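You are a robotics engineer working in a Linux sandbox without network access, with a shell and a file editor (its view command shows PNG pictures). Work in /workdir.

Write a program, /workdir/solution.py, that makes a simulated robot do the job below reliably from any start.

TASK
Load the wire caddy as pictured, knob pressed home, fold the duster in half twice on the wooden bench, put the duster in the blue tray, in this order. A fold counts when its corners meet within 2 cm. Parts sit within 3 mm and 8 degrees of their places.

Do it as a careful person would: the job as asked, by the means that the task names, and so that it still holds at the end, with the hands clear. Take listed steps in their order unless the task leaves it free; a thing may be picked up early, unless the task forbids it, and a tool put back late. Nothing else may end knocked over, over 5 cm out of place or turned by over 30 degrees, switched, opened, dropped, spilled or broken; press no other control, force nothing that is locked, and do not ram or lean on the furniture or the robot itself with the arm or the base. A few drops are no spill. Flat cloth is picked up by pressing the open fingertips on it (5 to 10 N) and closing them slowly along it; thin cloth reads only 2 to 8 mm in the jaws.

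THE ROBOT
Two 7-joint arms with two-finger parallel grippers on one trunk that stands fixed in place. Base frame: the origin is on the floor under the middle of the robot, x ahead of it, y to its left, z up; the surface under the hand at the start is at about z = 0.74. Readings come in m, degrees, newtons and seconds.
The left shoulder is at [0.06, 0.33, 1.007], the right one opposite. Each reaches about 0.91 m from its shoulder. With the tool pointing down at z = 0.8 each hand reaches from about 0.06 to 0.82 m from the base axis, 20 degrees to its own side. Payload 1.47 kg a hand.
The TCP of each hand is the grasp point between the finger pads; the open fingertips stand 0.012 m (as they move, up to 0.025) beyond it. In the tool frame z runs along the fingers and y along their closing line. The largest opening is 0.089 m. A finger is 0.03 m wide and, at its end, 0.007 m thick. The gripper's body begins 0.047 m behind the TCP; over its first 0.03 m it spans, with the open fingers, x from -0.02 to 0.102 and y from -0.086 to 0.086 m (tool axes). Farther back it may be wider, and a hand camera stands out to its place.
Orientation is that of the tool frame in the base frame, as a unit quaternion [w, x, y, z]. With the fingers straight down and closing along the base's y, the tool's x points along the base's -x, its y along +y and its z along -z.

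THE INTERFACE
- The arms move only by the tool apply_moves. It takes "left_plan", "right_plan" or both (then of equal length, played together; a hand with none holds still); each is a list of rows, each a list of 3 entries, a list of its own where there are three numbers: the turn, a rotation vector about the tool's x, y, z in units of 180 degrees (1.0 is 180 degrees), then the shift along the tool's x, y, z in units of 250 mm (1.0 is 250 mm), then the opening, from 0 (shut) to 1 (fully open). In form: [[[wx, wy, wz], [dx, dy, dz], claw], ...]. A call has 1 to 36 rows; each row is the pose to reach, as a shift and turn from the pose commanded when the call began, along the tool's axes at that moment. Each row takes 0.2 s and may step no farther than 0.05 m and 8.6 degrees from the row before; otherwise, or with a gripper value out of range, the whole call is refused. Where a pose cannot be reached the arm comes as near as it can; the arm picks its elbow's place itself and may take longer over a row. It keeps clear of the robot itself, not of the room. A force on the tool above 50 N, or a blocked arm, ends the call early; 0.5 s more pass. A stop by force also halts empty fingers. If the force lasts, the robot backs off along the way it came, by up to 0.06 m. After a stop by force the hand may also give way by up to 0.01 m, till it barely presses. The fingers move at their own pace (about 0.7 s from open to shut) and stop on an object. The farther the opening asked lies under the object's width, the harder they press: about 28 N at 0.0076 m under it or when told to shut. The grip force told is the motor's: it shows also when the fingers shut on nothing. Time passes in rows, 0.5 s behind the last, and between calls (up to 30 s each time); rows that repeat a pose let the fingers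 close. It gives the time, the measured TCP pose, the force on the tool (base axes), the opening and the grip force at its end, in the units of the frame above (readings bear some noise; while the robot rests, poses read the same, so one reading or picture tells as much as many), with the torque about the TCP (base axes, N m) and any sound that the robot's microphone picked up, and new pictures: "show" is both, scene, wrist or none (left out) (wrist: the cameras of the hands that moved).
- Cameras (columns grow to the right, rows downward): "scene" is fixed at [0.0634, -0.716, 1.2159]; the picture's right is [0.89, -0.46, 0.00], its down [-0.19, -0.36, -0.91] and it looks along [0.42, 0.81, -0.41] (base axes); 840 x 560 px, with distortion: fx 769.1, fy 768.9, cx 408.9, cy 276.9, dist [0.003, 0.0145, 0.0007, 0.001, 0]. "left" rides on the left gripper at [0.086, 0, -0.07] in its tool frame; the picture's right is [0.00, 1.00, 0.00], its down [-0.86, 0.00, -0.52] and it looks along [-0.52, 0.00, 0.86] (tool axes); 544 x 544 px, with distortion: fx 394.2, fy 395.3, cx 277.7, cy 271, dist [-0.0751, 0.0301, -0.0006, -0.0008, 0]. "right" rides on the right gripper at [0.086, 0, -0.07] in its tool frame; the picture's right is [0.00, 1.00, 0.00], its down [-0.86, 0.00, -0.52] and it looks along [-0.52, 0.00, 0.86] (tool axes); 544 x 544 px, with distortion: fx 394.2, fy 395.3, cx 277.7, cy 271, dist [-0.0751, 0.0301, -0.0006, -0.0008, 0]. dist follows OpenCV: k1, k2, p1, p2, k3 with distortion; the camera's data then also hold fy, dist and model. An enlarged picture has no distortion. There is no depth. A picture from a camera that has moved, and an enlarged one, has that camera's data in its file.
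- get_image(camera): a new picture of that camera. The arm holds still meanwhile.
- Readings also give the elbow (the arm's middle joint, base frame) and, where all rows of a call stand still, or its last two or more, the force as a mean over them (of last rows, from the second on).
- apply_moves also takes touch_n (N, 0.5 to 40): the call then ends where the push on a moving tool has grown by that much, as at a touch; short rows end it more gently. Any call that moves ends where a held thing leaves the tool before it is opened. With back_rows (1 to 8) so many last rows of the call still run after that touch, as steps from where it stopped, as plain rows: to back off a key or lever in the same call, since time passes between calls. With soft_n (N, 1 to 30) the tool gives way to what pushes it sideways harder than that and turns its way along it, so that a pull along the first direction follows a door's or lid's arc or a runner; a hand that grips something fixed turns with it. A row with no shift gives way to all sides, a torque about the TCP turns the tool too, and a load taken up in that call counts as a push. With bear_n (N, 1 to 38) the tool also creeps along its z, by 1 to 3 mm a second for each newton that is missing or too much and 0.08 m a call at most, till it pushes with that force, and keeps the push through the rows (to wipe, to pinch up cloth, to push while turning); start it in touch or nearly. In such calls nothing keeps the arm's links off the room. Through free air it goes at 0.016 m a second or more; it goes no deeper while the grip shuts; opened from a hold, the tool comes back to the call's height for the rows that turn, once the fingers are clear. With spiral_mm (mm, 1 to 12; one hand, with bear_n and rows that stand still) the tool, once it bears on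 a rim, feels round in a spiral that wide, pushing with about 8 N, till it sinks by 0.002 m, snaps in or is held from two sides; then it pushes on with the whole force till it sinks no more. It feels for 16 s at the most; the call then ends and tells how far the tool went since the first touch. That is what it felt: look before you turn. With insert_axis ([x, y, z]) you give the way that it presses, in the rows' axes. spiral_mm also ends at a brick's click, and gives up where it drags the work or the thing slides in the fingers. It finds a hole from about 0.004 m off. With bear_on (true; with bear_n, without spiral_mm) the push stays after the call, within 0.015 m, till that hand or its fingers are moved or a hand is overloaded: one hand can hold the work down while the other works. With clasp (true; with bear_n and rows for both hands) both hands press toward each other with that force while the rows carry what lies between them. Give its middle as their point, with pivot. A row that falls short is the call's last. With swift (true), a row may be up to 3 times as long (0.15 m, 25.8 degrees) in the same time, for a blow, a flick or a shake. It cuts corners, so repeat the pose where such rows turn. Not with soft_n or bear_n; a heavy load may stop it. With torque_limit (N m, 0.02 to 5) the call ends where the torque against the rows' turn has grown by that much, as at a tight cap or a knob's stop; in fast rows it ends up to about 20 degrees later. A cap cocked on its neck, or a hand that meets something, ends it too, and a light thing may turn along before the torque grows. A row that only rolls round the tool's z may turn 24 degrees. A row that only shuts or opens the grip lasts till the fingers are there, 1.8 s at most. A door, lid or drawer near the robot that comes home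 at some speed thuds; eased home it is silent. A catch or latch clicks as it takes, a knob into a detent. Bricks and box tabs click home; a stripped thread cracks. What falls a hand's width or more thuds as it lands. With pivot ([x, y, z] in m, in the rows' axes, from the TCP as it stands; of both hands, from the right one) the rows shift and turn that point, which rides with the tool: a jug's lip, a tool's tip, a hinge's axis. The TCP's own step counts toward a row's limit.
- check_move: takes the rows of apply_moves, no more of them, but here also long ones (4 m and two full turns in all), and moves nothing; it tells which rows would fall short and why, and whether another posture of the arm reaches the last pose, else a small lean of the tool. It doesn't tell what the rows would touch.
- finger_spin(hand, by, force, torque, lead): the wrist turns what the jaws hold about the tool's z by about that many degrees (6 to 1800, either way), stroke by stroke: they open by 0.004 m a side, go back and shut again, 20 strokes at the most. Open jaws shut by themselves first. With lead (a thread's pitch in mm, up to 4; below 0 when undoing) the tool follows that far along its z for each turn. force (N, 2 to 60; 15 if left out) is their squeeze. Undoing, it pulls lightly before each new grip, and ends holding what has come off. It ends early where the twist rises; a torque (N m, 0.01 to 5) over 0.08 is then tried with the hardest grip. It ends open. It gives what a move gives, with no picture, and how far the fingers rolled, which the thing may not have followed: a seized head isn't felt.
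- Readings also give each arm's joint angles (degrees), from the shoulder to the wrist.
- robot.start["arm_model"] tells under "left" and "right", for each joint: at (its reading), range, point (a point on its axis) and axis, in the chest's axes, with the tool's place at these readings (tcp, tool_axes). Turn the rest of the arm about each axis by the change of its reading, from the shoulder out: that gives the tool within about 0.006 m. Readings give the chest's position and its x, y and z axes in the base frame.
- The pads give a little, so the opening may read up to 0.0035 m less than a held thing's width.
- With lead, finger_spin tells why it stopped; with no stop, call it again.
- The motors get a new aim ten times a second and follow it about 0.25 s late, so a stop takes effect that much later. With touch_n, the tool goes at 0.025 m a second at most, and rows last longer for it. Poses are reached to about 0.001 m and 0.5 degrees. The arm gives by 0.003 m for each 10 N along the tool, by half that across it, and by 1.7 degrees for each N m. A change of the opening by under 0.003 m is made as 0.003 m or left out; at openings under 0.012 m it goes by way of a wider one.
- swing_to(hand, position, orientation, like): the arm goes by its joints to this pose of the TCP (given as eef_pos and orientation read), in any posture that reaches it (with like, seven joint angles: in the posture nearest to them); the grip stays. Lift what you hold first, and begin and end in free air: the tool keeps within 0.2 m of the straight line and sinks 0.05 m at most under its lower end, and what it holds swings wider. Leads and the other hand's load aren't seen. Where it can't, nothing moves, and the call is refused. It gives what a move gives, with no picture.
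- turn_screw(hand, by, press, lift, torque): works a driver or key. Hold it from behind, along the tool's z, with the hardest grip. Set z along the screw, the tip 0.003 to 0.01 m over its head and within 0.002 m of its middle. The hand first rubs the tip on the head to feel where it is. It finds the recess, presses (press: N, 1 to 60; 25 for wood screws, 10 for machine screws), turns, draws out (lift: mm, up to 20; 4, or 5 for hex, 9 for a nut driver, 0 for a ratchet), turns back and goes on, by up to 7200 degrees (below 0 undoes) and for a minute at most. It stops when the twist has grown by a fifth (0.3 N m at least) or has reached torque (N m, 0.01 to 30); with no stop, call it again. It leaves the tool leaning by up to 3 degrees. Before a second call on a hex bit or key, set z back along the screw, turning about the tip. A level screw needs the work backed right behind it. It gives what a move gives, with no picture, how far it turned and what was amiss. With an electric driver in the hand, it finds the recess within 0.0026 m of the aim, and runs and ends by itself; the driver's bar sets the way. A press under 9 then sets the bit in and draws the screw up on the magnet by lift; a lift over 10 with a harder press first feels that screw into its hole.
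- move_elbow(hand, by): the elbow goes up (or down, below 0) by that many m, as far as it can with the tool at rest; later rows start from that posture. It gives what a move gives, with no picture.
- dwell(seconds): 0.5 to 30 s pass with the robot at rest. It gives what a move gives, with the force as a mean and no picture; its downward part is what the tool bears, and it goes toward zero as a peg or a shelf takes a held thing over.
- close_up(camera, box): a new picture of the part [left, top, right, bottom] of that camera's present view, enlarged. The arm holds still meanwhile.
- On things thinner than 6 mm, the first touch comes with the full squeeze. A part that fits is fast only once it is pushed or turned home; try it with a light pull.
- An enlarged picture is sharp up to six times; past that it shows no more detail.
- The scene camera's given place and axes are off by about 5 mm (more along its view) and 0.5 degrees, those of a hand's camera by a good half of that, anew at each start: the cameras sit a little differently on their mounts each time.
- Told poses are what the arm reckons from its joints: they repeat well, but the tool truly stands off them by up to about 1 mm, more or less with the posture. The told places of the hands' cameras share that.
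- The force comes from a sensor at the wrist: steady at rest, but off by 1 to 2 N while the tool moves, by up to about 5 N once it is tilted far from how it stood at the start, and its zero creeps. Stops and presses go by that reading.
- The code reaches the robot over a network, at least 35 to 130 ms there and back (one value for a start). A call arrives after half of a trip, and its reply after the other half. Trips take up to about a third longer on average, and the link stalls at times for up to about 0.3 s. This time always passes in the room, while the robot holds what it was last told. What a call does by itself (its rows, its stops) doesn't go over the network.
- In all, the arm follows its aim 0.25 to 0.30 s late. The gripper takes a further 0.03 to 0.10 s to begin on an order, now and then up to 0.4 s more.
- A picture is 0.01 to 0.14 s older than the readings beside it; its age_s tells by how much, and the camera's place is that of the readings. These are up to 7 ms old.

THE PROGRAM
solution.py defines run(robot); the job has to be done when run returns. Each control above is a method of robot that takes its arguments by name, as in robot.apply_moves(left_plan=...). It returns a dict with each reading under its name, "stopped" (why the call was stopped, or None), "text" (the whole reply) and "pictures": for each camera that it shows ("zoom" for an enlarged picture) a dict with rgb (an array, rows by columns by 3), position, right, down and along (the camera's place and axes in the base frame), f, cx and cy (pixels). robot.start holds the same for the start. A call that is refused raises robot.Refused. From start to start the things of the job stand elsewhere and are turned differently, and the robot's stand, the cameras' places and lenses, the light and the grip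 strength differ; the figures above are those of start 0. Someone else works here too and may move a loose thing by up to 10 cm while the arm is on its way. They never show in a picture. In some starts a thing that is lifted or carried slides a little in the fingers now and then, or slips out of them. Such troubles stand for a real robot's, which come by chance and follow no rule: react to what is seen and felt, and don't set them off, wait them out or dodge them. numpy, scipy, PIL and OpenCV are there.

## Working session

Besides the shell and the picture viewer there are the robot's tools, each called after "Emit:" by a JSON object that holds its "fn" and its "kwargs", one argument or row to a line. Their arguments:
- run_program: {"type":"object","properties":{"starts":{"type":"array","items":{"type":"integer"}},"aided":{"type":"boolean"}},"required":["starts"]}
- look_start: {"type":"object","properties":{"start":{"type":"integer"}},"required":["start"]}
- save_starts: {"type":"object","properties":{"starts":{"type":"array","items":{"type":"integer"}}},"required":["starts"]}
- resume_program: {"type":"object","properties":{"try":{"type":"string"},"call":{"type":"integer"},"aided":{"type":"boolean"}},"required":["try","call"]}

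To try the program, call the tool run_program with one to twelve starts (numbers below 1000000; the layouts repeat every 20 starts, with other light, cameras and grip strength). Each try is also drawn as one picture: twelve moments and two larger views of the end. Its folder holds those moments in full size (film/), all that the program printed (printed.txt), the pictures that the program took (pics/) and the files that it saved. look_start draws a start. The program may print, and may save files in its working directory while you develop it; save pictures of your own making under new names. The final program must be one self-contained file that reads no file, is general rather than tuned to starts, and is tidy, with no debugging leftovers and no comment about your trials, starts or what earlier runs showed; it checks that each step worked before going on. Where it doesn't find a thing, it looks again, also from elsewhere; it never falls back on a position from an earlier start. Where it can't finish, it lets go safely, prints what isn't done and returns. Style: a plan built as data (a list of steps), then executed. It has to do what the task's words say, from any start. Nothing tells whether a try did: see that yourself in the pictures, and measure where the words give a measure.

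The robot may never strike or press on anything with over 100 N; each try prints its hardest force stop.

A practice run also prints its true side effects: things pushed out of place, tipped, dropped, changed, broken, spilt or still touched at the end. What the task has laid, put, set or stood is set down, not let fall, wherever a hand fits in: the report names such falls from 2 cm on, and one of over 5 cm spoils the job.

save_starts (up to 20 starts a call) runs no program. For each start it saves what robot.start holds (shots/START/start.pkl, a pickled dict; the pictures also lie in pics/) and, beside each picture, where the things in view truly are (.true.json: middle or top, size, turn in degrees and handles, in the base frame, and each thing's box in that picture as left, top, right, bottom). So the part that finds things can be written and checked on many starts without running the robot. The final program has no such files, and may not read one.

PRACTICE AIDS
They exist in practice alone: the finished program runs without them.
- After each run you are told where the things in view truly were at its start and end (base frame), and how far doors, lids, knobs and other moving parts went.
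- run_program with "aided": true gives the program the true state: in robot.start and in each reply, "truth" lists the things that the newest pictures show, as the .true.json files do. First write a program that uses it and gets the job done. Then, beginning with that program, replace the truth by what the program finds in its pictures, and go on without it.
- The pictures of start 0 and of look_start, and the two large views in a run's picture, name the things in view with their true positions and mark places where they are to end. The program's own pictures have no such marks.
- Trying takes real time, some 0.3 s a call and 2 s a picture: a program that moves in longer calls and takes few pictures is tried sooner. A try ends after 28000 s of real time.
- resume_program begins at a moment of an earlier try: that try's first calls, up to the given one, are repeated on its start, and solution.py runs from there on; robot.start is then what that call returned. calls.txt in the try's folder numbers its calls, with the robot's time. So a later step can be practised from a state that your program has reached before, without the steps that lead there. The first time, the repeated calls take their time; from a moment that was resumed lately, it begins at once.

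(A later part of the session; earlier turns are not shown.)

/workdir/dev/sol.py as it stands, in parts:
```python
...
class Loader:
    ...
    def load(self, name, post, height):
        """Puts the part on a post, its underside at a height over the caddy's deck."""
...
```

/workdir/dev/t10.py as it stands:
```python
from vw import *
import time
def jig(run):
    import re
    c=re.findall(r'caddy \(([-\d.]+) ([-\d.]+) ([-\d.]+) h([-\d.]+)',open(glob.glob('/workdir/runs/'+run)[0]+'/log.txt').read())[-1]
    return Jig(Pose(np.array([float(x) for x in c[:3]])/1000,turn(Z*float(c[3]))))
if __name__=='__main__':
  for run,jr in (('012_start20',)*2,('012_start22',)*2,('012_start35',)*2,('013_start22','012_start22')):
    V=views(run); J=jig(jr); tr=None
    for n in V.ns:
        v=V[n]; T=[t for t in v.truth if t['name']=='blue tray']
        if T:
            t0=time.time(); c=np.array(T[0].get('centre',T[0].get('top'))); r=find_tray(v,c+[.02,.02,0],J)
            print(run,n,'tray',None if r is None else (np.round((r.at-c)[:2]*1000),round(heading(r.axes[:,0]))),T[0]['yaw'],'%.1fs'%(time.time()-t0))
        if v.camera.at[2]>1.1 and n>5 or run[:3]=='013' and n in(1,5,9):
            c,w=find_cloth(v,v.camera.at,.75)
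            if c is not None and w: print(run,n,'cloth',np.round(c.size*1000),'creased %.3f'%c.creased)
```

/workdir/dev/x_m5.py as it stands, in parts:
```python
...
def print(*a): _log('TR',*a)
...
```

```bash
cd /workdir; cat dev/hook.py; cat dev/mv.py | head -30; cat > dev/mo.py <<'E'
import sys,glob
from PIL import Image, ImageDraw
run,lo,hi=sys.argv[1],int(sys.argv[2]),int(sys.argv[3])
size=int(sys.argv[4]) if len(sys.argv)>4 else 360
fs=[f for f in sorted(glob.glob(f'/workdir/runs/{run}/pics/*.png')) if lo<=int(f.split('/')[-1][:3])<=hi]
cols=max(1,min(len(fs),1800//size)); rows=(len(fs)+cols-1)//cols
im=Image.new('RGB',(cols*size,rows*size))
for i,f in enumerate(fs):
    x=Image.open(f).convert('RGB').resize((size,size)); ImageDraw.Draw(x).text((4,4),f.split('/')[-1],fill=(255,255,0)); im.paste(x,(i%cols*size,i//cols*size))
im.save('/tmp/mo.png'); print(len(fs))
E
python3 dev/mo.py 048_start423 157 203; cp /tmp/mo.png /tmp/mo423.png; ls runs/048_start416/pics | grep png | tr '\n' ' '
```

```text
# ======== DEV HOOK ========
import pickle as _pk, time as _tm, functools as _ft, traceback as _tb
_S = {'n': 0, 'rig': None, 'truth': None, 'views': [], 't0': _tm.time()}
def _log(*a):
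    t = _S['rig'].state['time_s'] if _S['rig'] else 0
    open('log.txt', 'a').write('%6.1f ' % t + ' '.join(_fmt(x) for x in a) + '\n')
def _fmt(x):
    if isinstance(x, Pose):
        if x.axes[2, 2] < 0:
            y, l = yaw_and_lean(x.axes); return '<%.1f %.1f %.1f y%.0f l%.1f,%.1f>' % (*(x.at * 1000), y, l[0], l[1])
        l = lean_of(x.axes[:, 2]); return '(%.1f %.1f %.1f h%.1f l%.1f,%.1f)' % (*(x.at * 1000), heading(x.axes[:, 0]), l[0], l[1])
    if isinstance(x, View): return 'V%d' % x.n
    if isinstance(x, np.ndarray): return str(np.round(x, 4).tolist()) if x.size < 14 else 'arr%s' % (x.shape,)
    if isinstance(x, (float, np.floating)): return '%.4g' % x
    if isinstance(x, (list, tuple)): return '[' + ' '.join(_fmt(y) for y in x[:8]) + ']'
    if isinstance(x, (Jig, Loader, Rig, Folder)): return ''
    if isinstance(x, Cloth): return 'Cloth %s size %s sides %s area %.4f cr %.3f' % (_fmt(x.frame), np.round(x.size * 1000), np.round(x.sides().ravel() * 1000), x.area, x.creased)
    if isinstance(x, (Drum, Bar)): return x.colour
    return str(x)
def _wrap(cls, name, args=True):
    f = getattr(cls, name) if cls else globals()[name]
    @_ft.wraps(f)
    def g(*a, **k):
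        try: r = f(*a, **k)
        except Setback as e:
            if not getattr(e, 'seen', 0): _log('!!', name, 'SETBACK', e); e.seen = 1
            raise
        _log(name, *(a if args else [x for x in a[1:2] if not isinstance(x, Cloth)]), '->', r); return r
    setattr(cls, name, g) if cls else globals().__setitem__(name, g)
_init = Rig.__init__
def _i(self, robot): _init(self, _Proxy(robot)); _S['rig'] = self
Rig.__init__ = _i
class _Proxy:
    def __init__(self, robot): self._r = robot
    def __getattr__(self, k): return getattr(self._r, k)
    def get_image(self, camera):
        r = self._r.get_image(camera=camera); _S['n'] += 1; _S['truth'] = r.get('truth'); _S['pic'] = r['pictures'][camera]; return r
_look = Rig.look
def _l(self, side, holding=False, board=None):
    v = _look(self, side, holding, board); v.n = _S['n']; m = self.mounts[side]
    _S['views'].append(dict(n=v.n, side=side, pic={k: x for k, x in _S['pic'].items() if k != 'rgb'}, tool=(v.tool.at, v.tool.axes), mount=(m.at, m.axes),
        width=None if holding else self.width(side), gain=self.gains[side], truth=_S['truth'], t=self.state['time_s']))
    _pk.dump(_S['views'], open('views.pkl', 'wb'))
    d = [t for t in _S['truth'] or [] if t['name'] == 'duster']
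    if d and _S.get('cloth'): _log('  V%d' % v.n, side, 'TRUE', [[round(c * 1000) for c in p] for p in d[0]['own_corners']].__repr__(), d[0]['lies_open'], d[0]['top_z'])
    return v
Rig.look = _l
def _report(tag, self, sides, k):
    s = self.state
    _log('  ', tag, *[x for h in sides for x in (h[0], self.pose(h), 'F%s w%.1f' % (s[h + '_ft_force'], s[h + '_gripper_width'] * 1000), 'J%d,%d,%d,%d,%d,%d' % tuple(s[h + '_joint angles'][:6]))], k or '',
         (s['stopped'] or '')[:90], *[key[:40] + ':' + str(s[key])[:110] for key in s if 'reach' in key or 'sound' in key or 'spiral' in key or 'heard' in key])
_play = Rig.play
def _p(self, ways, step=ROW_STEP, **k):
    r = _play(self, ways, step, **k); _report('mv', self, ways, k)
    for h in ways:
        if r and not self.is_at(h, ways[h][-1], 0.003): _log('     OFF', h, ways[h][-1], self.state[h + '_joint angles'], self.state['text'][-200:] if 0 else '')
    return r
Rig.play = _p
_sw = Rig.swing
def _s(self, side, goal): _sw(self, side, goal); _report('SWING', self, [side], '')
Rig.swing = _s
_fing = Rig.fingers
def _f(self, o, *a, **k):
    _fing(self, o, *a, **k); _report('fg', self, o, k)
    if 'spiral_mm' in k: _log(self.state['text'][:400].replace('\n', ' | '))
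Rig.fingers = _f
for _c, _n in ((Drum, 'find'), (Bar, 'find')):
    def _mk(f):
        def g(self, view, *a):
            r = f(self, view, *a); msg = ''
            if r is not None:
                T = [t for t in _S['truth'] or [] if t['name'] in ('wire reel', 'knob', 'top bar')]
                if T:
                    t = min(T, key=lambda t: length(r.at - t['centre'])); msg = 'err %s tilt %s' % (np.round((r.at - t['centre']) * 1000, 1), t['tilt'])
                msg += ' r%.2f' % rate(view, self.shape, r)
            _log('find', self, view, r, msg); return r
        return g
    setattr(_c, _n, _mk(getattr(_c, _n)))
for _n in ('best_grip', 'measure_hold', 'rise_over', 'lower_onto', 'take', 'set_down', 'load', 'press_knob', 'find_jig', 'put_on'): _wrap(Loader, _n, False)
_wrap(None, 'find_caddy'); _wrap(None, 'find_mount', False); _wrap(Rig, 'reaches')
_mc = Loader.measure_caddy
def _m(self): _mc(self); _log('caddy', self.jig.caddy, [t['centre'] for t in _S['truth'] or [] if t['name'] == 'wire caddy'])
Loader.measure_caddy = _m
for _n in ('corner_grip', 'see', 'lay_out', 'shake_out', 'drag', 'trail', 'come_down', 'pinch', 'fold_over', 'fold_once', 'fold_twice', 'put_in_tray', 'spread', 'scoop', 'check_tray'):
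    if _n != 'spot': _wrap(Folder, _n, False)
_wrap(None, 'find_tray', False); _wrap(Cloth, 'is_block', True); _wrap(Cloth, 'shows_in', False)
_es = Folder.edge_shift
def _e(*a): r = _es(*a); _log('edge_shift', a[1], r); return r
Folder.edge_shift = staticmethod(_e)
_co = attempt
def attempt(step, worker, refusal):
    _S['cloth'] = step.worker != 'loader'
    _log('=== STEP', step.title, 'real %.0f' % (_tm.time() - _S['t0']))
    r = _co(step, worker, refusal)
    if r: _log('!! FAILED', repr(r))
    return r
_run = run
def run(robot):
    try: _run(robot)
    except Exception:
        _log('!! CRASH', _tb.format_exc()); raise
    _log('=== END real %.0f' % (_tm.time() - _S['t0']))
_ho = Folder.holding
def _h(self, sides, least=PINCH_WIDTH):
    side = list(sides)[0]
    if PEEK and self.rig.pose(side).at[2] > 0.95: self.rig.look(side)
    _ho(self, sides, least)
Folder.holding = _h
PEEK = 0
from t10 import *
import sys
ims=[];labs=[]
for a in sys.argv[1:]:
    r,n=a.split(':'); r=r.replace('/','_start'); v=views(r)[int(n)]
    im=np.uint8(np.clip(v.rgb[...,::-1],0,255)).copy()
    for p in [t for t in v.truth if t['name']=='duster'][0]['own_corners']: cv2.circle(im,tuple(np.int32(v.project(np.array(p))).tolist()),4,(0,0,255),-1)
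    ims.append(im); labs.append(a)
mont(ims,4,'/workdir/tmp/a.png',0.8,labs)
14
000_left.png 000_right.png 000_scene.png 002_right.png 005_left.png 007_left.png 009_left.png 012_left.png 014_left.png 022_left.png 029_left.png 032_left.png 034_left.png 037_left.png 044_left.png 052_left.png 055_left.png 062_left.png 070_left.png 072_left.png 080_left.png 087_left.png 090_left.png 097_left.png 104_left.png 106_left.png 114_left.png 121_left.png 123_left.png 130_left.png 137_left.png 139_left.png 146_left.png 153_left.png 159_left.png 162_right.png 165_left.png 168_right.png 169_left.png 180_left.png 181_left.png 184_left.png 185_right.png 190_left.png 191_right.png 200_left.png 203_left.png 215_left.png 216_left.png 218_right.png 219_left.png 230_left.png 233_right.png 234_left.png 245_left.png 247_right.png 248_left.png 259_left.png 262_right.png 263_left.png 274_left.png 276_right.png 279_left.png 281_right.png 285_left.png 287_right.png 290_left.png 292_right.png 295_left.png 298_right.png 301_left.png 303_right.png 
```

View /tmp/mo423.png

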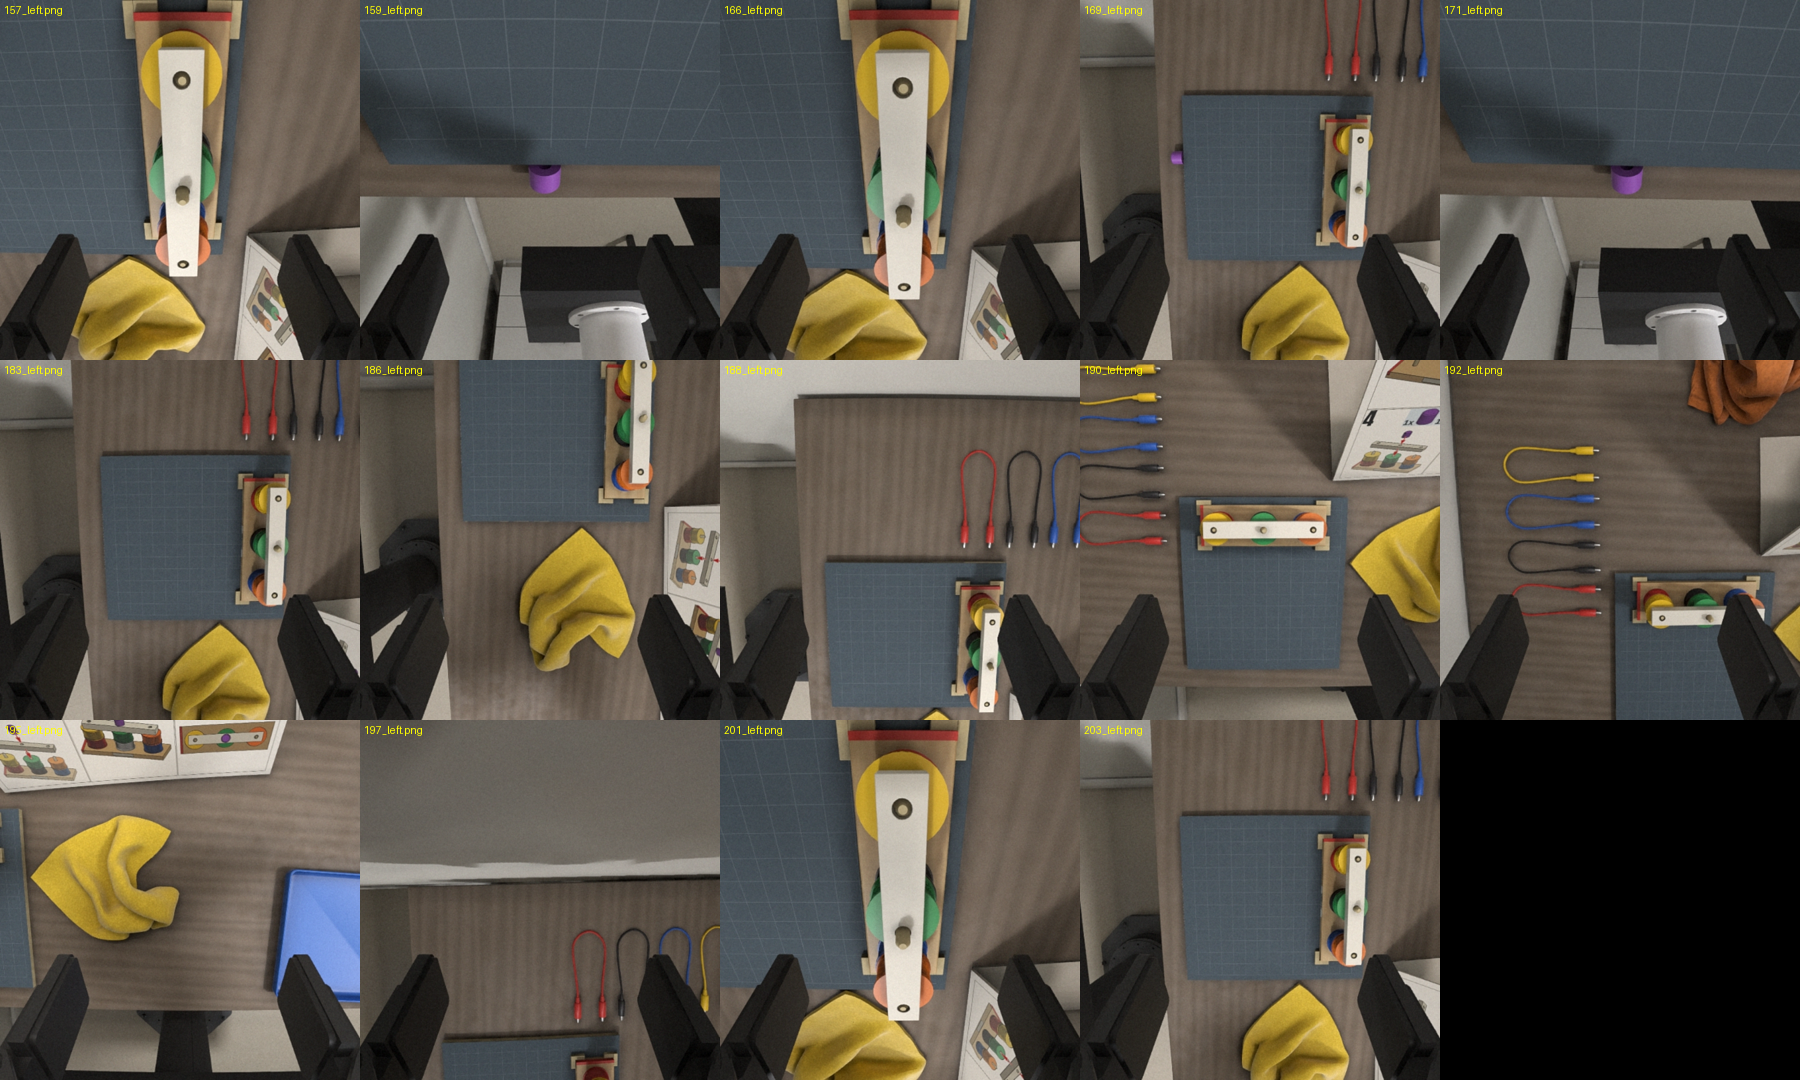

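```bash
cd /workdir; python3 dev/mo.py 048_start416 165 303 300; sed -n 160,262p runs/048_start416/calls.txt | awk '{printf "%s %s %s; ", $1,$2,substr($4,1,3)}'
```

```text
36
160 289.7 get; 161 292.5 app; 162 294.9 app; 163 297.2 app; 164 300.3 app; 165 301.1 app; 166 303.1 swi; 167 306.1 app; 168 306.1 get; 169 309.5 app; 170 309.5 get; 171 310.7 app; 172 312.3 app; 173 313.5 app; 174 317.1 app; 175 318.3 app; 176 321.5 app; 177 324.4 app; 178 325.9 app; 179 328.4 app; 180 330.3 app; 181 330.4 get; 182 330.7 get; 183 335.4 app; 184 335.4 get; 185 335.6 get; 186 336.8 app; 187 338.6 app; 188 341.4 app; 189 345.9 app; 190 351.6 app; 191 354.3 app; 192 356.6 app; 193 359.7 app; 194 363.1 app; 195 363.1 get; 196 367.6 app; 197 367.7 get; 198 367.9 get; 199 369.0 app; 200 370.9 app; 201 378.5 app; 202 382.9 app; 203 388.6 app; 204 390.2 app; 205 392.4 app; 206 395.3 app; 207 398.3 app; 208 398.4 get; 209 402.5 app; 210 402.6 get; 211 402.8 get; 212 404.0 app; 213 405.8 app; 214 413.4 app; 215 417.9 app; 216 423.6 app; 217 425.2 app; 218 427.6 app; 219 430.7 app; 220 433.7 app; 221 433.8 get; 222 438.6 app; 223 438.9 get; 224 439.1 get; 225 440.2 app; 226 441.8 app; 227 449.4 app; 228 453.9 app; 229 459.5 app; 230 461.1 app; 231 463.5 app; 232 467.1 app; 233 470.2 app; 234 470.2 get; 235 475.0 app; 236 475.1 get; 237 478.4 app; 238 481.4 app; 239 481.6 get; 240 485.9 app; 241 485.9 get; 242 489.5 app; 243 492.5 app; 244 492.6 get; 245 496.7 app; 246 496.7 get; 247 500.2 app; 248 503.2 app; 249 503.3 get; 250 507.6 app; 251 507.6 get; 252 511.2 app; 253 514.0 app; 254 514.1 get; 255 518.2 app; 256 518.3 get; 257 521.8 app; 258 524.8 app; 259 524.9 get; 260 529.0 app; 261 529.1 get; 
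```

View /tmp/mo.png

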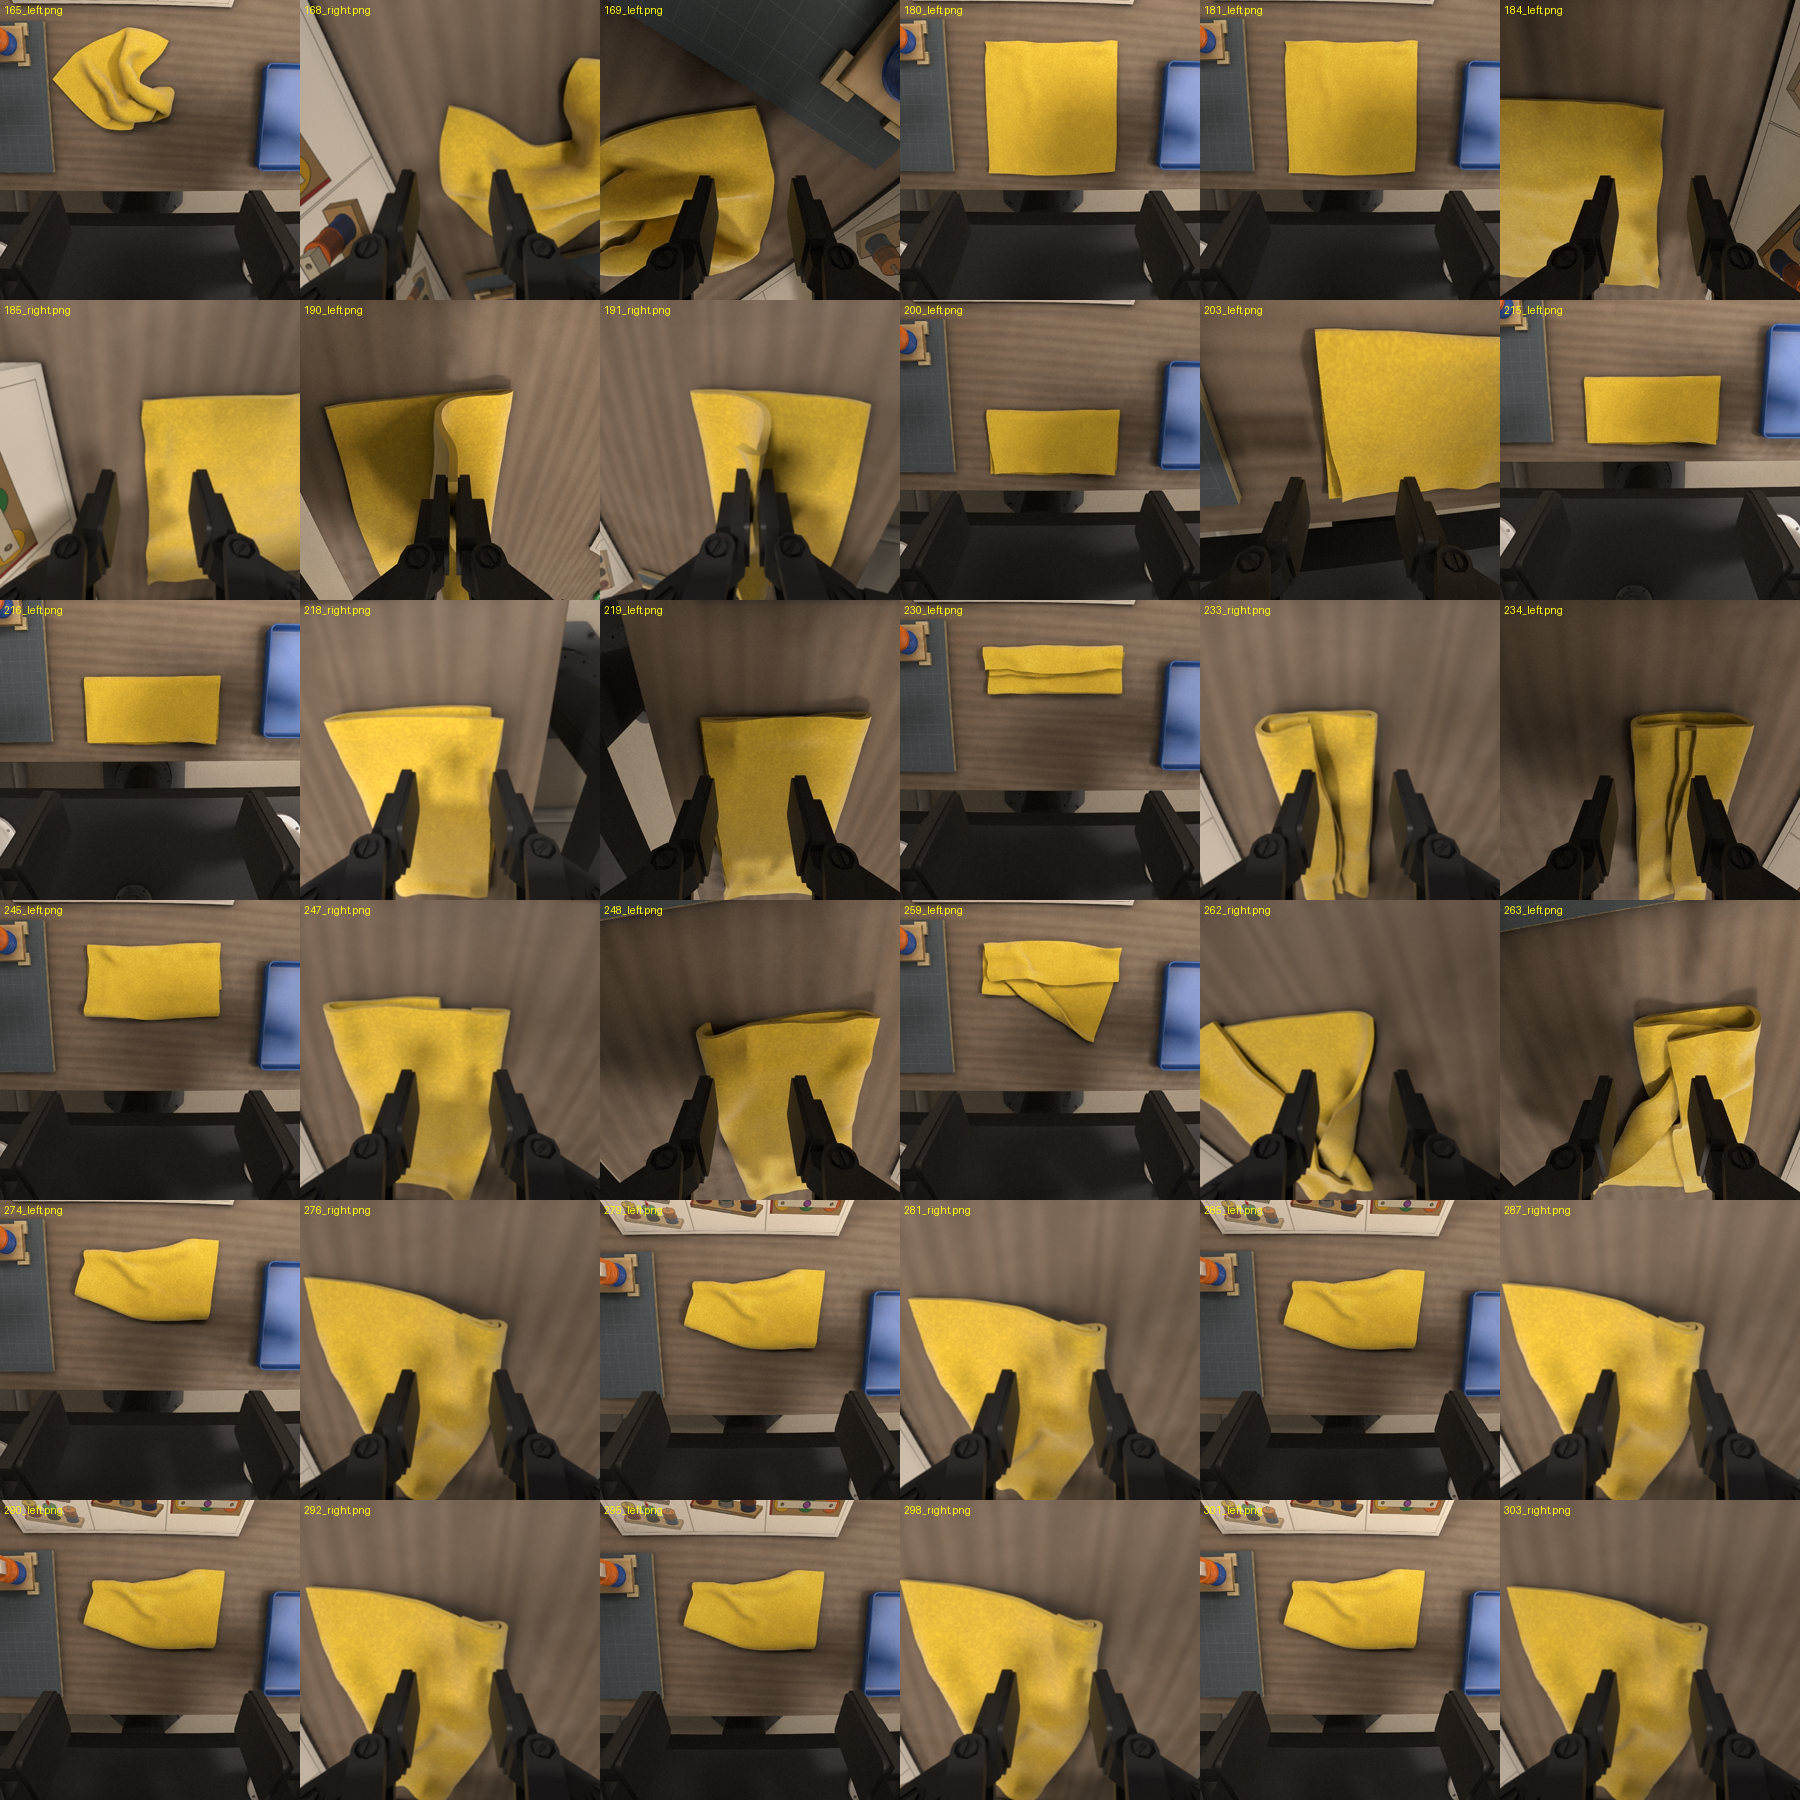

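```bash
cd /workdir; cp -r dev/src dev/src_048; cat dev/rs.py; echo ------; cat dev/x_r1.py; echo ------; cat dev/x_r2.py; echo -----; cat dev/lg.py; echo -----; grep -l "a layer" runs/*/log.txt; ls runs | sed 's/_start.*//' | uniq | tr '\n' ' '
```

```text
import sys,glob,re,numpy as np,ast
for d in sorted(sum((glob.glob('/workdir/runs/'+p) for p in sys.argv[1].split(',')),[])):
    out=d[-3:]+': '; last=None
    for l in open(d+'/log.txt'):
        m=re.search(r'V(\d+) \w+ TRUE (\[\[.*\]\])',l)
        if m: last=np.array(ast.literal_eval(m[2])); n=m[1]
        if 'VARIANT' in l: out+=l[15:].strip()+' '
        if 'FAILED' in l: out+='<%s> '%re.sub(r"the |duster |Setback|Undone|[(')]",'',l[17:].strip())[:34]
        for k,t in (('lay_out','L'),('shake_out','S'),('drag','D'),('unfold','U'),('fold_once','F1'),('fold_twice','F2'),('put_in_tray','T')):
            if re.search(' %s .*-> (?!False)'%k,l): out+=t+(n if t in 'LSDU' else '')+' '
        if 'is_block' in l and '0.138 0.27]' in l:
            D=np.linalg.norm((last[:,None]-last)[...,:2],axis=-1)+999*np.eye(4); out+='H%s%.0f '%('' if 'True' in l else '!',D.min(1).max())
        if 'is_block' in l and '0.135 0.137]' in l:
            c=last[np.argsort(last[:,2])][:,:2]; out+='Q%s%.0f(x%d) '%('' if 'True' in l else '!',np.linalg.norm(c[:,None]-c,axis=-1).max(),np.ptp(c[:,0]))
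    print(out+'\n')
------
_T={'n':0}
def vary(self):
    _T['k']=VARS[int(abs(self.rig.mounts['left'].at[0])*1e6)%len(VARS)]; _log('VARIANT',str(_T['k']))
Folder.vary=vary
_fo=Folder.fold_over
def fo(self,insets,cloth,way,layers,overhang):
    if layers==2 and not _T['n']:
        _T['n']=1
        if _T['k']=='back':
            w=self.rig.width; calls=[0]
            def fake(side):
                calls[0]+=1; return 0.02 if calls[0]==1 else 0.006
            self.rig.width=fake
            try: return _fo(self,insets,cloth,way,layers,overhang)
            finally: del self.rig.width
        return _fo(self,insets,cloth,way,layers,overhang-0.018)
    return _fo(self,insets,cloth,way,layers,overhang)
Folder.fold_over=fo
PLAN=PLAN[:1]+[Step('vary','folder','vary',(),1)]+PLAN[10:]
------
_T={'n':0}
def vary(self):
    x=self.loader.jig.board.at[0]; _T['k']='none' if x<0.46 else 'over' if x<0.51 else 'shake'; _log('VARIANT',_T['k'])
def mess(self):
    if _T['k']=='shake' and not _T['n']:
        _T['n']=1; self.shake_out(self.see())
Folder.vary=vary; Folder.mess=mess
_fo=Folder.fold_over
def fo(self,cloth,way,fold):
    if fold.layers==2 and not _T['n'] and _T['k']=='over':
        _T['n']=1; fold=fold._replace(overhang=fold.overhang-0.018)
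    return _fo(self,cloth,way,fold)
Folder.fold_over=fo
PLAN=PLAN[:1]+[Step('vary','folder','vary',(),1),PLAN[10]._replace(title='spread first'),Step('mess','folder','mess',(),2)]+PLAN[10:]
-----
import sys,glob,re
pat=sys.argv[2] if len(sys.argv)>2 else '.'
for d in sorted(glob.glob('/workdir/runs/'+sys.argv[1]+'*')):
    print('#####',d.split('/')[-1])
    try:
        for l in open(d+'/log.txt'):
            if re.search(pat,l): print(l.rstrip()[:230])
    except FileNotFoundError: print(open(d+'/printed.txt').read()[-1500:])
-----
runs/037_start249/log.txt
runs/037_start252/log.txt
002 003 004 005 006 007 008 009 010 011 012 013 014 015 016 017 018 019 020 021 022 023 024 025 026 027 028 029 030 031 032 033 034 035 036 037 038 039 040 041 042 043 044 045 046 047 048 
```

```bash
cd /workdir; python3 - <<'E'
import json,glob
for s in range(20):
    fs=glob.glob(f'shots/{s}/pics/*.true.json')
    seen={}
    for f in fs:
        d=json.load(open(f))
        for t in (d if isinstance(d,list) else d.get('things',d)):
            if isinstance(t,dict): seen[t['name']]=t
    if s==0: print(seen.keys()); print(seen.get('wooden bench'))
    b=seen.get('wooden bench'); bo=seen.get('wire caddy board')
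    print(s, b and {k:b[k] for k in b if k in('top','centre','size')}, bo and bo.get('centre'))
E
grep -h "FAILED" runs/04[0-6]_*/log.txt | sed 's/^ *[0-9.]* //' | sed 's/\[.*\]//' | sort | uniq -c | sort -rn
```

```text
dict_keys(['wire reel', 'top bar', 'knob', 'duster', 'wooden bench', 'blue tray', 'wire caddy leaflet', 'wire caddy board', 'wire caddy', 'red plug'])
{'name': 'wooden bench', 'top': [0.645, 0.165, 0.74], 'size': [1.34, 0.79], 'yaw': -90.0}
0 {'top': [0.645, 0.165, 0.74], 'size': [1.34, 0.79]} [0.44, 0.445, 0.748]
1 {'top': [0.645, 0.065, 0.74], 'size': [1.34, 0.79]} [0.44, 0.345, 0.748]
2 {'top': [0.745, 0.165, 0.74], 'size': [1.34, 0.79]} [0.54, 0.445, 0.748]
3 {'top': [0.745, 0.115, 0.74], 'size': [1.34, 0.79]} [0.54, 0.395, 0.748]
4 {'top': [0.695, 0.065, 0.74], 'size': [1.34, 0.79]} [0.49, 0.345, 0.748]
5 {'top': [0.745, 0.015, 0.74], 'size': [1.34, 0.79]} [0.54, 0.295, 0.748]
6 {'top': [0.645, 0.165, 0.74], 'size': [1.34, 0.79]} [0.44, 0.445, 0.748]
7 {'top': [0.795, 0.165, 0.74], 'size': [1.34, 0.79]} [0.59, 0.445, 0.748]
8 {'top': [0.695, 0.165, 0.74], 'size': [1.34, 0.79]} [0.49, 0.445, 0.748]
9 {'top': [0.695, 0.015, 0.74], 'size': [1.34, 0.79]} [0.49, 0.295, 0.748]
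10 {'top': [0.645, 0.115, 0.74], 'size': [1.34, 0.79]} [0.44, 0.395, 0.748]
11 {'top': [0.745, 0.015, 0.74], 'size': [1.34, 0.79]} [0.54, 0.295, 0.748]
12 {'top': [0.745, 0.115, 0.74], 'size': [1.34, 0.79]} [0.54, 0.395, 0.748]
13 {'top': [0.695, 0.115, 0.74], 'size': [1.34, 0.79]} [0.49, 0.395, 0.748]
14 {'top': [0.695, 0.065, 0.74], 'size': [1.34, 0.79]} [0.49, 0.345, 0.748]
15 {'top': [0.645, 0.015, 0.74], 'size': [1.34, 0.79]} [0.44, 0.295, 0.748]
16 {'top': [0.645, 0.015, 0.74], 'size': [1.34, 0.79]} [0.44, 0.295, 0.748]
17 {'top': [0.695, 0.115, 0.74], 'size': [1.34, 0.79]} [0.49, 0.395, 0.748]
18 {'top': [0.695, 0.115, 0.74], 'size': [1.34, 0.79]} [0.49, 0.395, 0.748]
19 {'top': [0.745, 0.165, 0.74], 'size': [1.34, 0.79]} [0.54, 0.445, 0.748]
     42 !! FAILED Setback('the fingers met something beside the knob')
     31 !! FAILED Setback('the left hand does not reach ')
     13 !! FAILED Setback('the fingers met something beside the red reel')
     11 !! FAILED Setback(' is too far for the left hand')
      7 !! FAILED Setback('the duster does not lie flat')
      5 !! FAILED Setback('the yellow reel is not on its post')
      5 !! FAILED Setback('the red reel slipped out of the fingers')
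      5 !! FAILED Setback('the caddy is not where it was seen')
      5 !! FAILED Setback('the black reel is not on its post')
      4 !! FAILED Undone('the duster does not lie flat')
      3 !! FAILED Undone('the upper half of the duster reaches beyond the lower one')
      3 !! FAILED Setback('the left hand was stopped on its way (stopped in row 4 (left hand): the held thing left the tool; the commanded pose is now the measured one)')
      3 !! FAILED Setback('the blue reel slipped out of the fingers')
      2 !! FAILED Setback('the yellow reel slipped out of the fingers')
      2 !! FAILED Setback('the orange reel slipped out of the fingers')
      2 !! FAILED Setback('the left hand was stopped on its way (stopped in row 3 (left hand): the arm was blocked; the commanded pose is now the measured one)')
      2 !! FAILED Setback('the left hand was stopped on its way (stopped in row 2 (left hand): the arm was blocked; the commanded pose is now the measured one)')
      2 !! FAILED Setback('the knob is no longer where it was')
      2 !! FAILED Setback('the fingers did not close on the red reel')
      2 !! FAILED Setback('the black reel slipped out of the fingers')
      1 !! FAILED Undone('the second fold is not even')
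      1 !! FAILED Setback('the yellow reel has not gone down to its seat')
      1 !! FAILED Setback('the top bar slipped out of the fingers')
      1 !! FAILED Setback('the red reel is no longer where it was')
      1 !! FAILED Setback('the left hand was stopped on its way (stopped in row 7 (left hand): the held thing left the tool; the commanded pose is now the measured one)')
      1 !! FAILED Setback('the left hand was stopped on its way (stopped in row 6 (left hand): the held thing left the tool; the commanded pose is now the measured one)')
      1 !! FAILED Setback('the left hand was stopped on its way (stopped in row 4 (left hand): the arm was blocked; the commanded pose is now the measured one)')
      1 !! FAILED Setback('the left hand was stopped on its way (stopped in row 3 (left hand): the held thing left the tool; the commanded pose is now the measured one)')
      1 !! FAILED Setback('the left hand was stopped on its way (stopped in row 3 (left hand): the arm was blocked (forearm on something outside); the commanded pose is now the measured one)')
      1 !! FAILED Setback('the left hand was stopped on its way (stopped in row 2 (left hand): the arm was blocked (forearm on something outside); the commanded pose is now the measured one)')
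      1 !! FAILED Setback('the left hand was stopped on its way (stopped in row 16 (left hand): the force on the tool passed its limit at 50 N (the readings are from after the stop); the commanded pose is now the measured one)')
      1 !! FAILED Setback('the left hand was stopped on its way (stopped in row 1 (left hand): the held thing left the tool; the commanded pose is now the measured one)')
      1 !! FAILED Setback('the knob slipped out of the fingers')
      1 !! FAILED Setback('the knob is not on its post')
      1 !! FAILED Setback('the fingers did not close on the yellow reel')
      1 !! FAILED Setback('the fingers did not close on the black reel')
```

```bash
cd /workdir; for d in runs/0[34]*; do n=${d##*start}; if [ $((n%20)) = 3 ] && [ -f $d/log.txt ]; then echo $d $(grep -c "STEP knob on" $d/log.txt) $(grep FAILED $d/log.txt | cut -c1-90 | tr '\n' ' '); fi; done; python3 dev/mo.py 047_start403 150 235 300;  grep -B12 -A22 "a layer" runs/037_start249/log.txt | cut -c1-200 | head -60
```

```text
runs/030_start143 6 29.2 !! FAILED Setback('the fingers did not close on the red reel') 341.0 !! FAILED Setback('the knob is not on its post') 356.9 !! FAILED Setback('the knob is no longer where it was') 382.1 !! FAILED Setback('the left hand does not reach [0.83 0.41 0.82]') 387.7 !! FAILED Setback('the left hand does not reach [0.83 0.41 0.82]') 393.2 !! FAILED Setback('the left hand does not reach [0.83 0.41 0.82]') 398.7 !! FAILED Setback('the left hand does not reach [0.83 0.41 0.82]')
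runs/036_start223 0
runs/037_start243 0 134.2 !! FAILED Setback('the upper half of the duster reaches beyond the lower one') 156.8 !! FAILED Undone('the first fold is not even') 156.8 !! FAILED Undone('the duster does not lie flat') 246.7 !! FAILED Setback('the duster is not in the fingers')
runs/040_start263 0
runs/041_start283 0 52.9 !! FAILED Setback('the fingers did not close on the black reel') 420.4 !! FAILED Setback('the black reel is not on its post') 732.5 !! FAILED Setback('the black reel is not on its post') 1038.1 !! FAILED Setback('the black reel is not on its post') 1342.2 !! FAILED Setback('the black reel is not on its post') 1417.6 !! FAILED Setback('the black reel is not on its post')
runs/042_start283 1 108.2 !! FAILED Setback('the yellow reel slipped out of the fingers')
runs/043_start303 1 57.9 !! FAILED Setback('the black reel slipped out of the fingers')
14
 109.3   V33 left TRUE [[336, 91, 746], [348, -175, 747], [344, -171, 751], [334, 82, 751]] 0.5 0.761
 109.3 shows_in V33 -> True
 110.9    mv l <390.2 79.3 791.7 y-178 l-6.9,-0.2> F[-0.1, 0.4, 0.6] w48.7 J25,6,10  
 112.8    mv l <391.0 80.4 767.0 y-178 l-7.5,-0.0> F[-0.5, 0.1, 1.8] w48.7 J25,10,10 {'touch_n': 12} 
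 112.8 come_down -> None
 114.0    fg l <391.2 80.3 766.4 y-178 l-7.3,-0.1> F[-2.3, 1.3, 8.0] w49.2 J25,11,10 {'bear_n': 7} 
 123.0    fg l <392.0 70.8 766.7 y-178 l-27.9,-1.0> F[-0.7, 4.3, 8.6] w10.1 J0,13,34  
 123.0 scoop -> None
 126.2    mv l <395.5 -108.5 839.0 y-178 l9.1,0.1> F[-0.2, -0.1, 0.1] w9.1 J35,31,22  
 129.4    mv l <392.2 68.2 783.1 y-178 l-24.4,-1.0> F[-0.1, 0.0, 0.4] w9.1 J4,9,30  
 131.0    fg l <392.2 68.1 783.2 y-178 l-24.4,-1.0> F[-0.1, 0.2, 0.4] w36.5 J4,9,30  
 133.2    mv l <391.9 88.8 901.0 y-178 l-24.8,-0.9> F[-0.3, -0.2, 0.3] w36.5 J1,-14,26  
 133.2 !! fold_over SETBACK a layer of the duster has slipped out of the fingers
 133.2 !! FAILED Undone('a layer of the duster has slipped out of the fingers')
 133.2 === STEP duster folded once real 394
 135.8    mv l <351.5 -38.6 1094.7 y-180 l0.1,-20.9> F[0.0, -0.1, 0.3] w88.8 J-12,-26,59  
 135.8   V36 left TRUE [[337, 92, 743], [348, -174, 747], [343, -170, 751], [335, 91, 749]] 0.51 0.761
 135.8 see -> Cloth (405.6 -37.2 0.0 h2.2 l0.0,0.0) size [139. 275.] sides [136. 137. 273. 272.] area 0.0367 cr 0.000
 135.8 is_block Cloth (405.6 -37.2 0.0 h2.2 l0.0,0.0) size [139. 275.] sides [136. 137. 273. 272.] area 0.0367 cr 0.000 [0.269 0.269] -> False
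 135.8 !! fold_once SETBACK the duster does not lie flat
 135.8 !! FAILED Undone('the duster does not lie flat')
 135.8 === STEP duster spread flat real 401
 135.8   V39 left TRUE [[337, 92, 743], [348, -174, 747], [343, -170, 751], [335, 91, 749]] 0.51 0.761
 135.8 see -> Cloth (405.7 -37.2 0.0 h2.2 l0.0,0.0) size [139. 275.] sides [135. 136. 272. 272.] area 0.0367 cr 0.000
 135.8 is_block Cloth (405.7 -37.2 0.0 h2.2 l0.0,0.0) size [139. 275.] sides [135. 136. 272. 272.] area 0.0367 cr 0.000 [0.269 0.269] -> False
 135.8 corner_grip right -> [<375.6 -150.3 770.9 y86 l-0.3,-4.0> [0.998, -0.0627, -0.0] 0.024]
 135.8 corner_grip left -> [<368.5 71.9 770.9 y-90 l0.0,-4.0> [1.0, 0.0022, 0.0] 0.024]
 141.4    mv r <375.3 -149.4 831.3 y86 l-0.1,-3.7> F[-0.1, 0.0, -0.5] w40.3 J24,-8,6 l <369.4 72.0 830.7 y-90 l0.2,-4.1> F[-0.1, -0.5, 0.5] w39.6 J-46,-23,89  
 141.4   V40 right TRUE [[337, 92, 743], [348, -174, 747], [343, -170, 751], [335, 91, 749]] 0.51 0.761
 141.4 shows_in V40 -> True
 141.4   V43 left TRUE [[337, 92, 743], [348, -174, 747], [343, -170, 751], [335, 91, 749]] 0.51 0.761
 141.4 shows_in V43 -> True
 143.4    mv r <376.2 -150.4 795.7 y87 l-0.4,-4.1> F[-0.2, -0.2, -0.4] w40.3 J23,-2,6 l <368.2 72.4 795.7 y-90 l-0.2,-3.9> F[-0.3, -0.3, 0.2] w39.6 J-58,-23,103  
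 145.0    mv r <376.0 -150.8 772.6 y86 l-0.4,-4.1> F[-1.3, -0.6, 3.3] w40.8 J23,2,6 l <369.3 71.5 771.9 y-90 l-0.1,-3.9> F[-0.5, 1.1, 4.3] w39.6 J-67,-25,112 {'touch_n': 7} 
 145.0 come_down -> None
 147.9    fg r <393.5 -151.3 773.4 y86 l0.1,-4.0> F[-2.6, 0.0, 6.8] w8.4 J22,4,6 l <386.7 70.0 772.7 y-90 l-0.3,-4.2> F[-1.8, -0.3, 6.8] w9.6 J-71,-27,115 {'bear_n': 7} 
```

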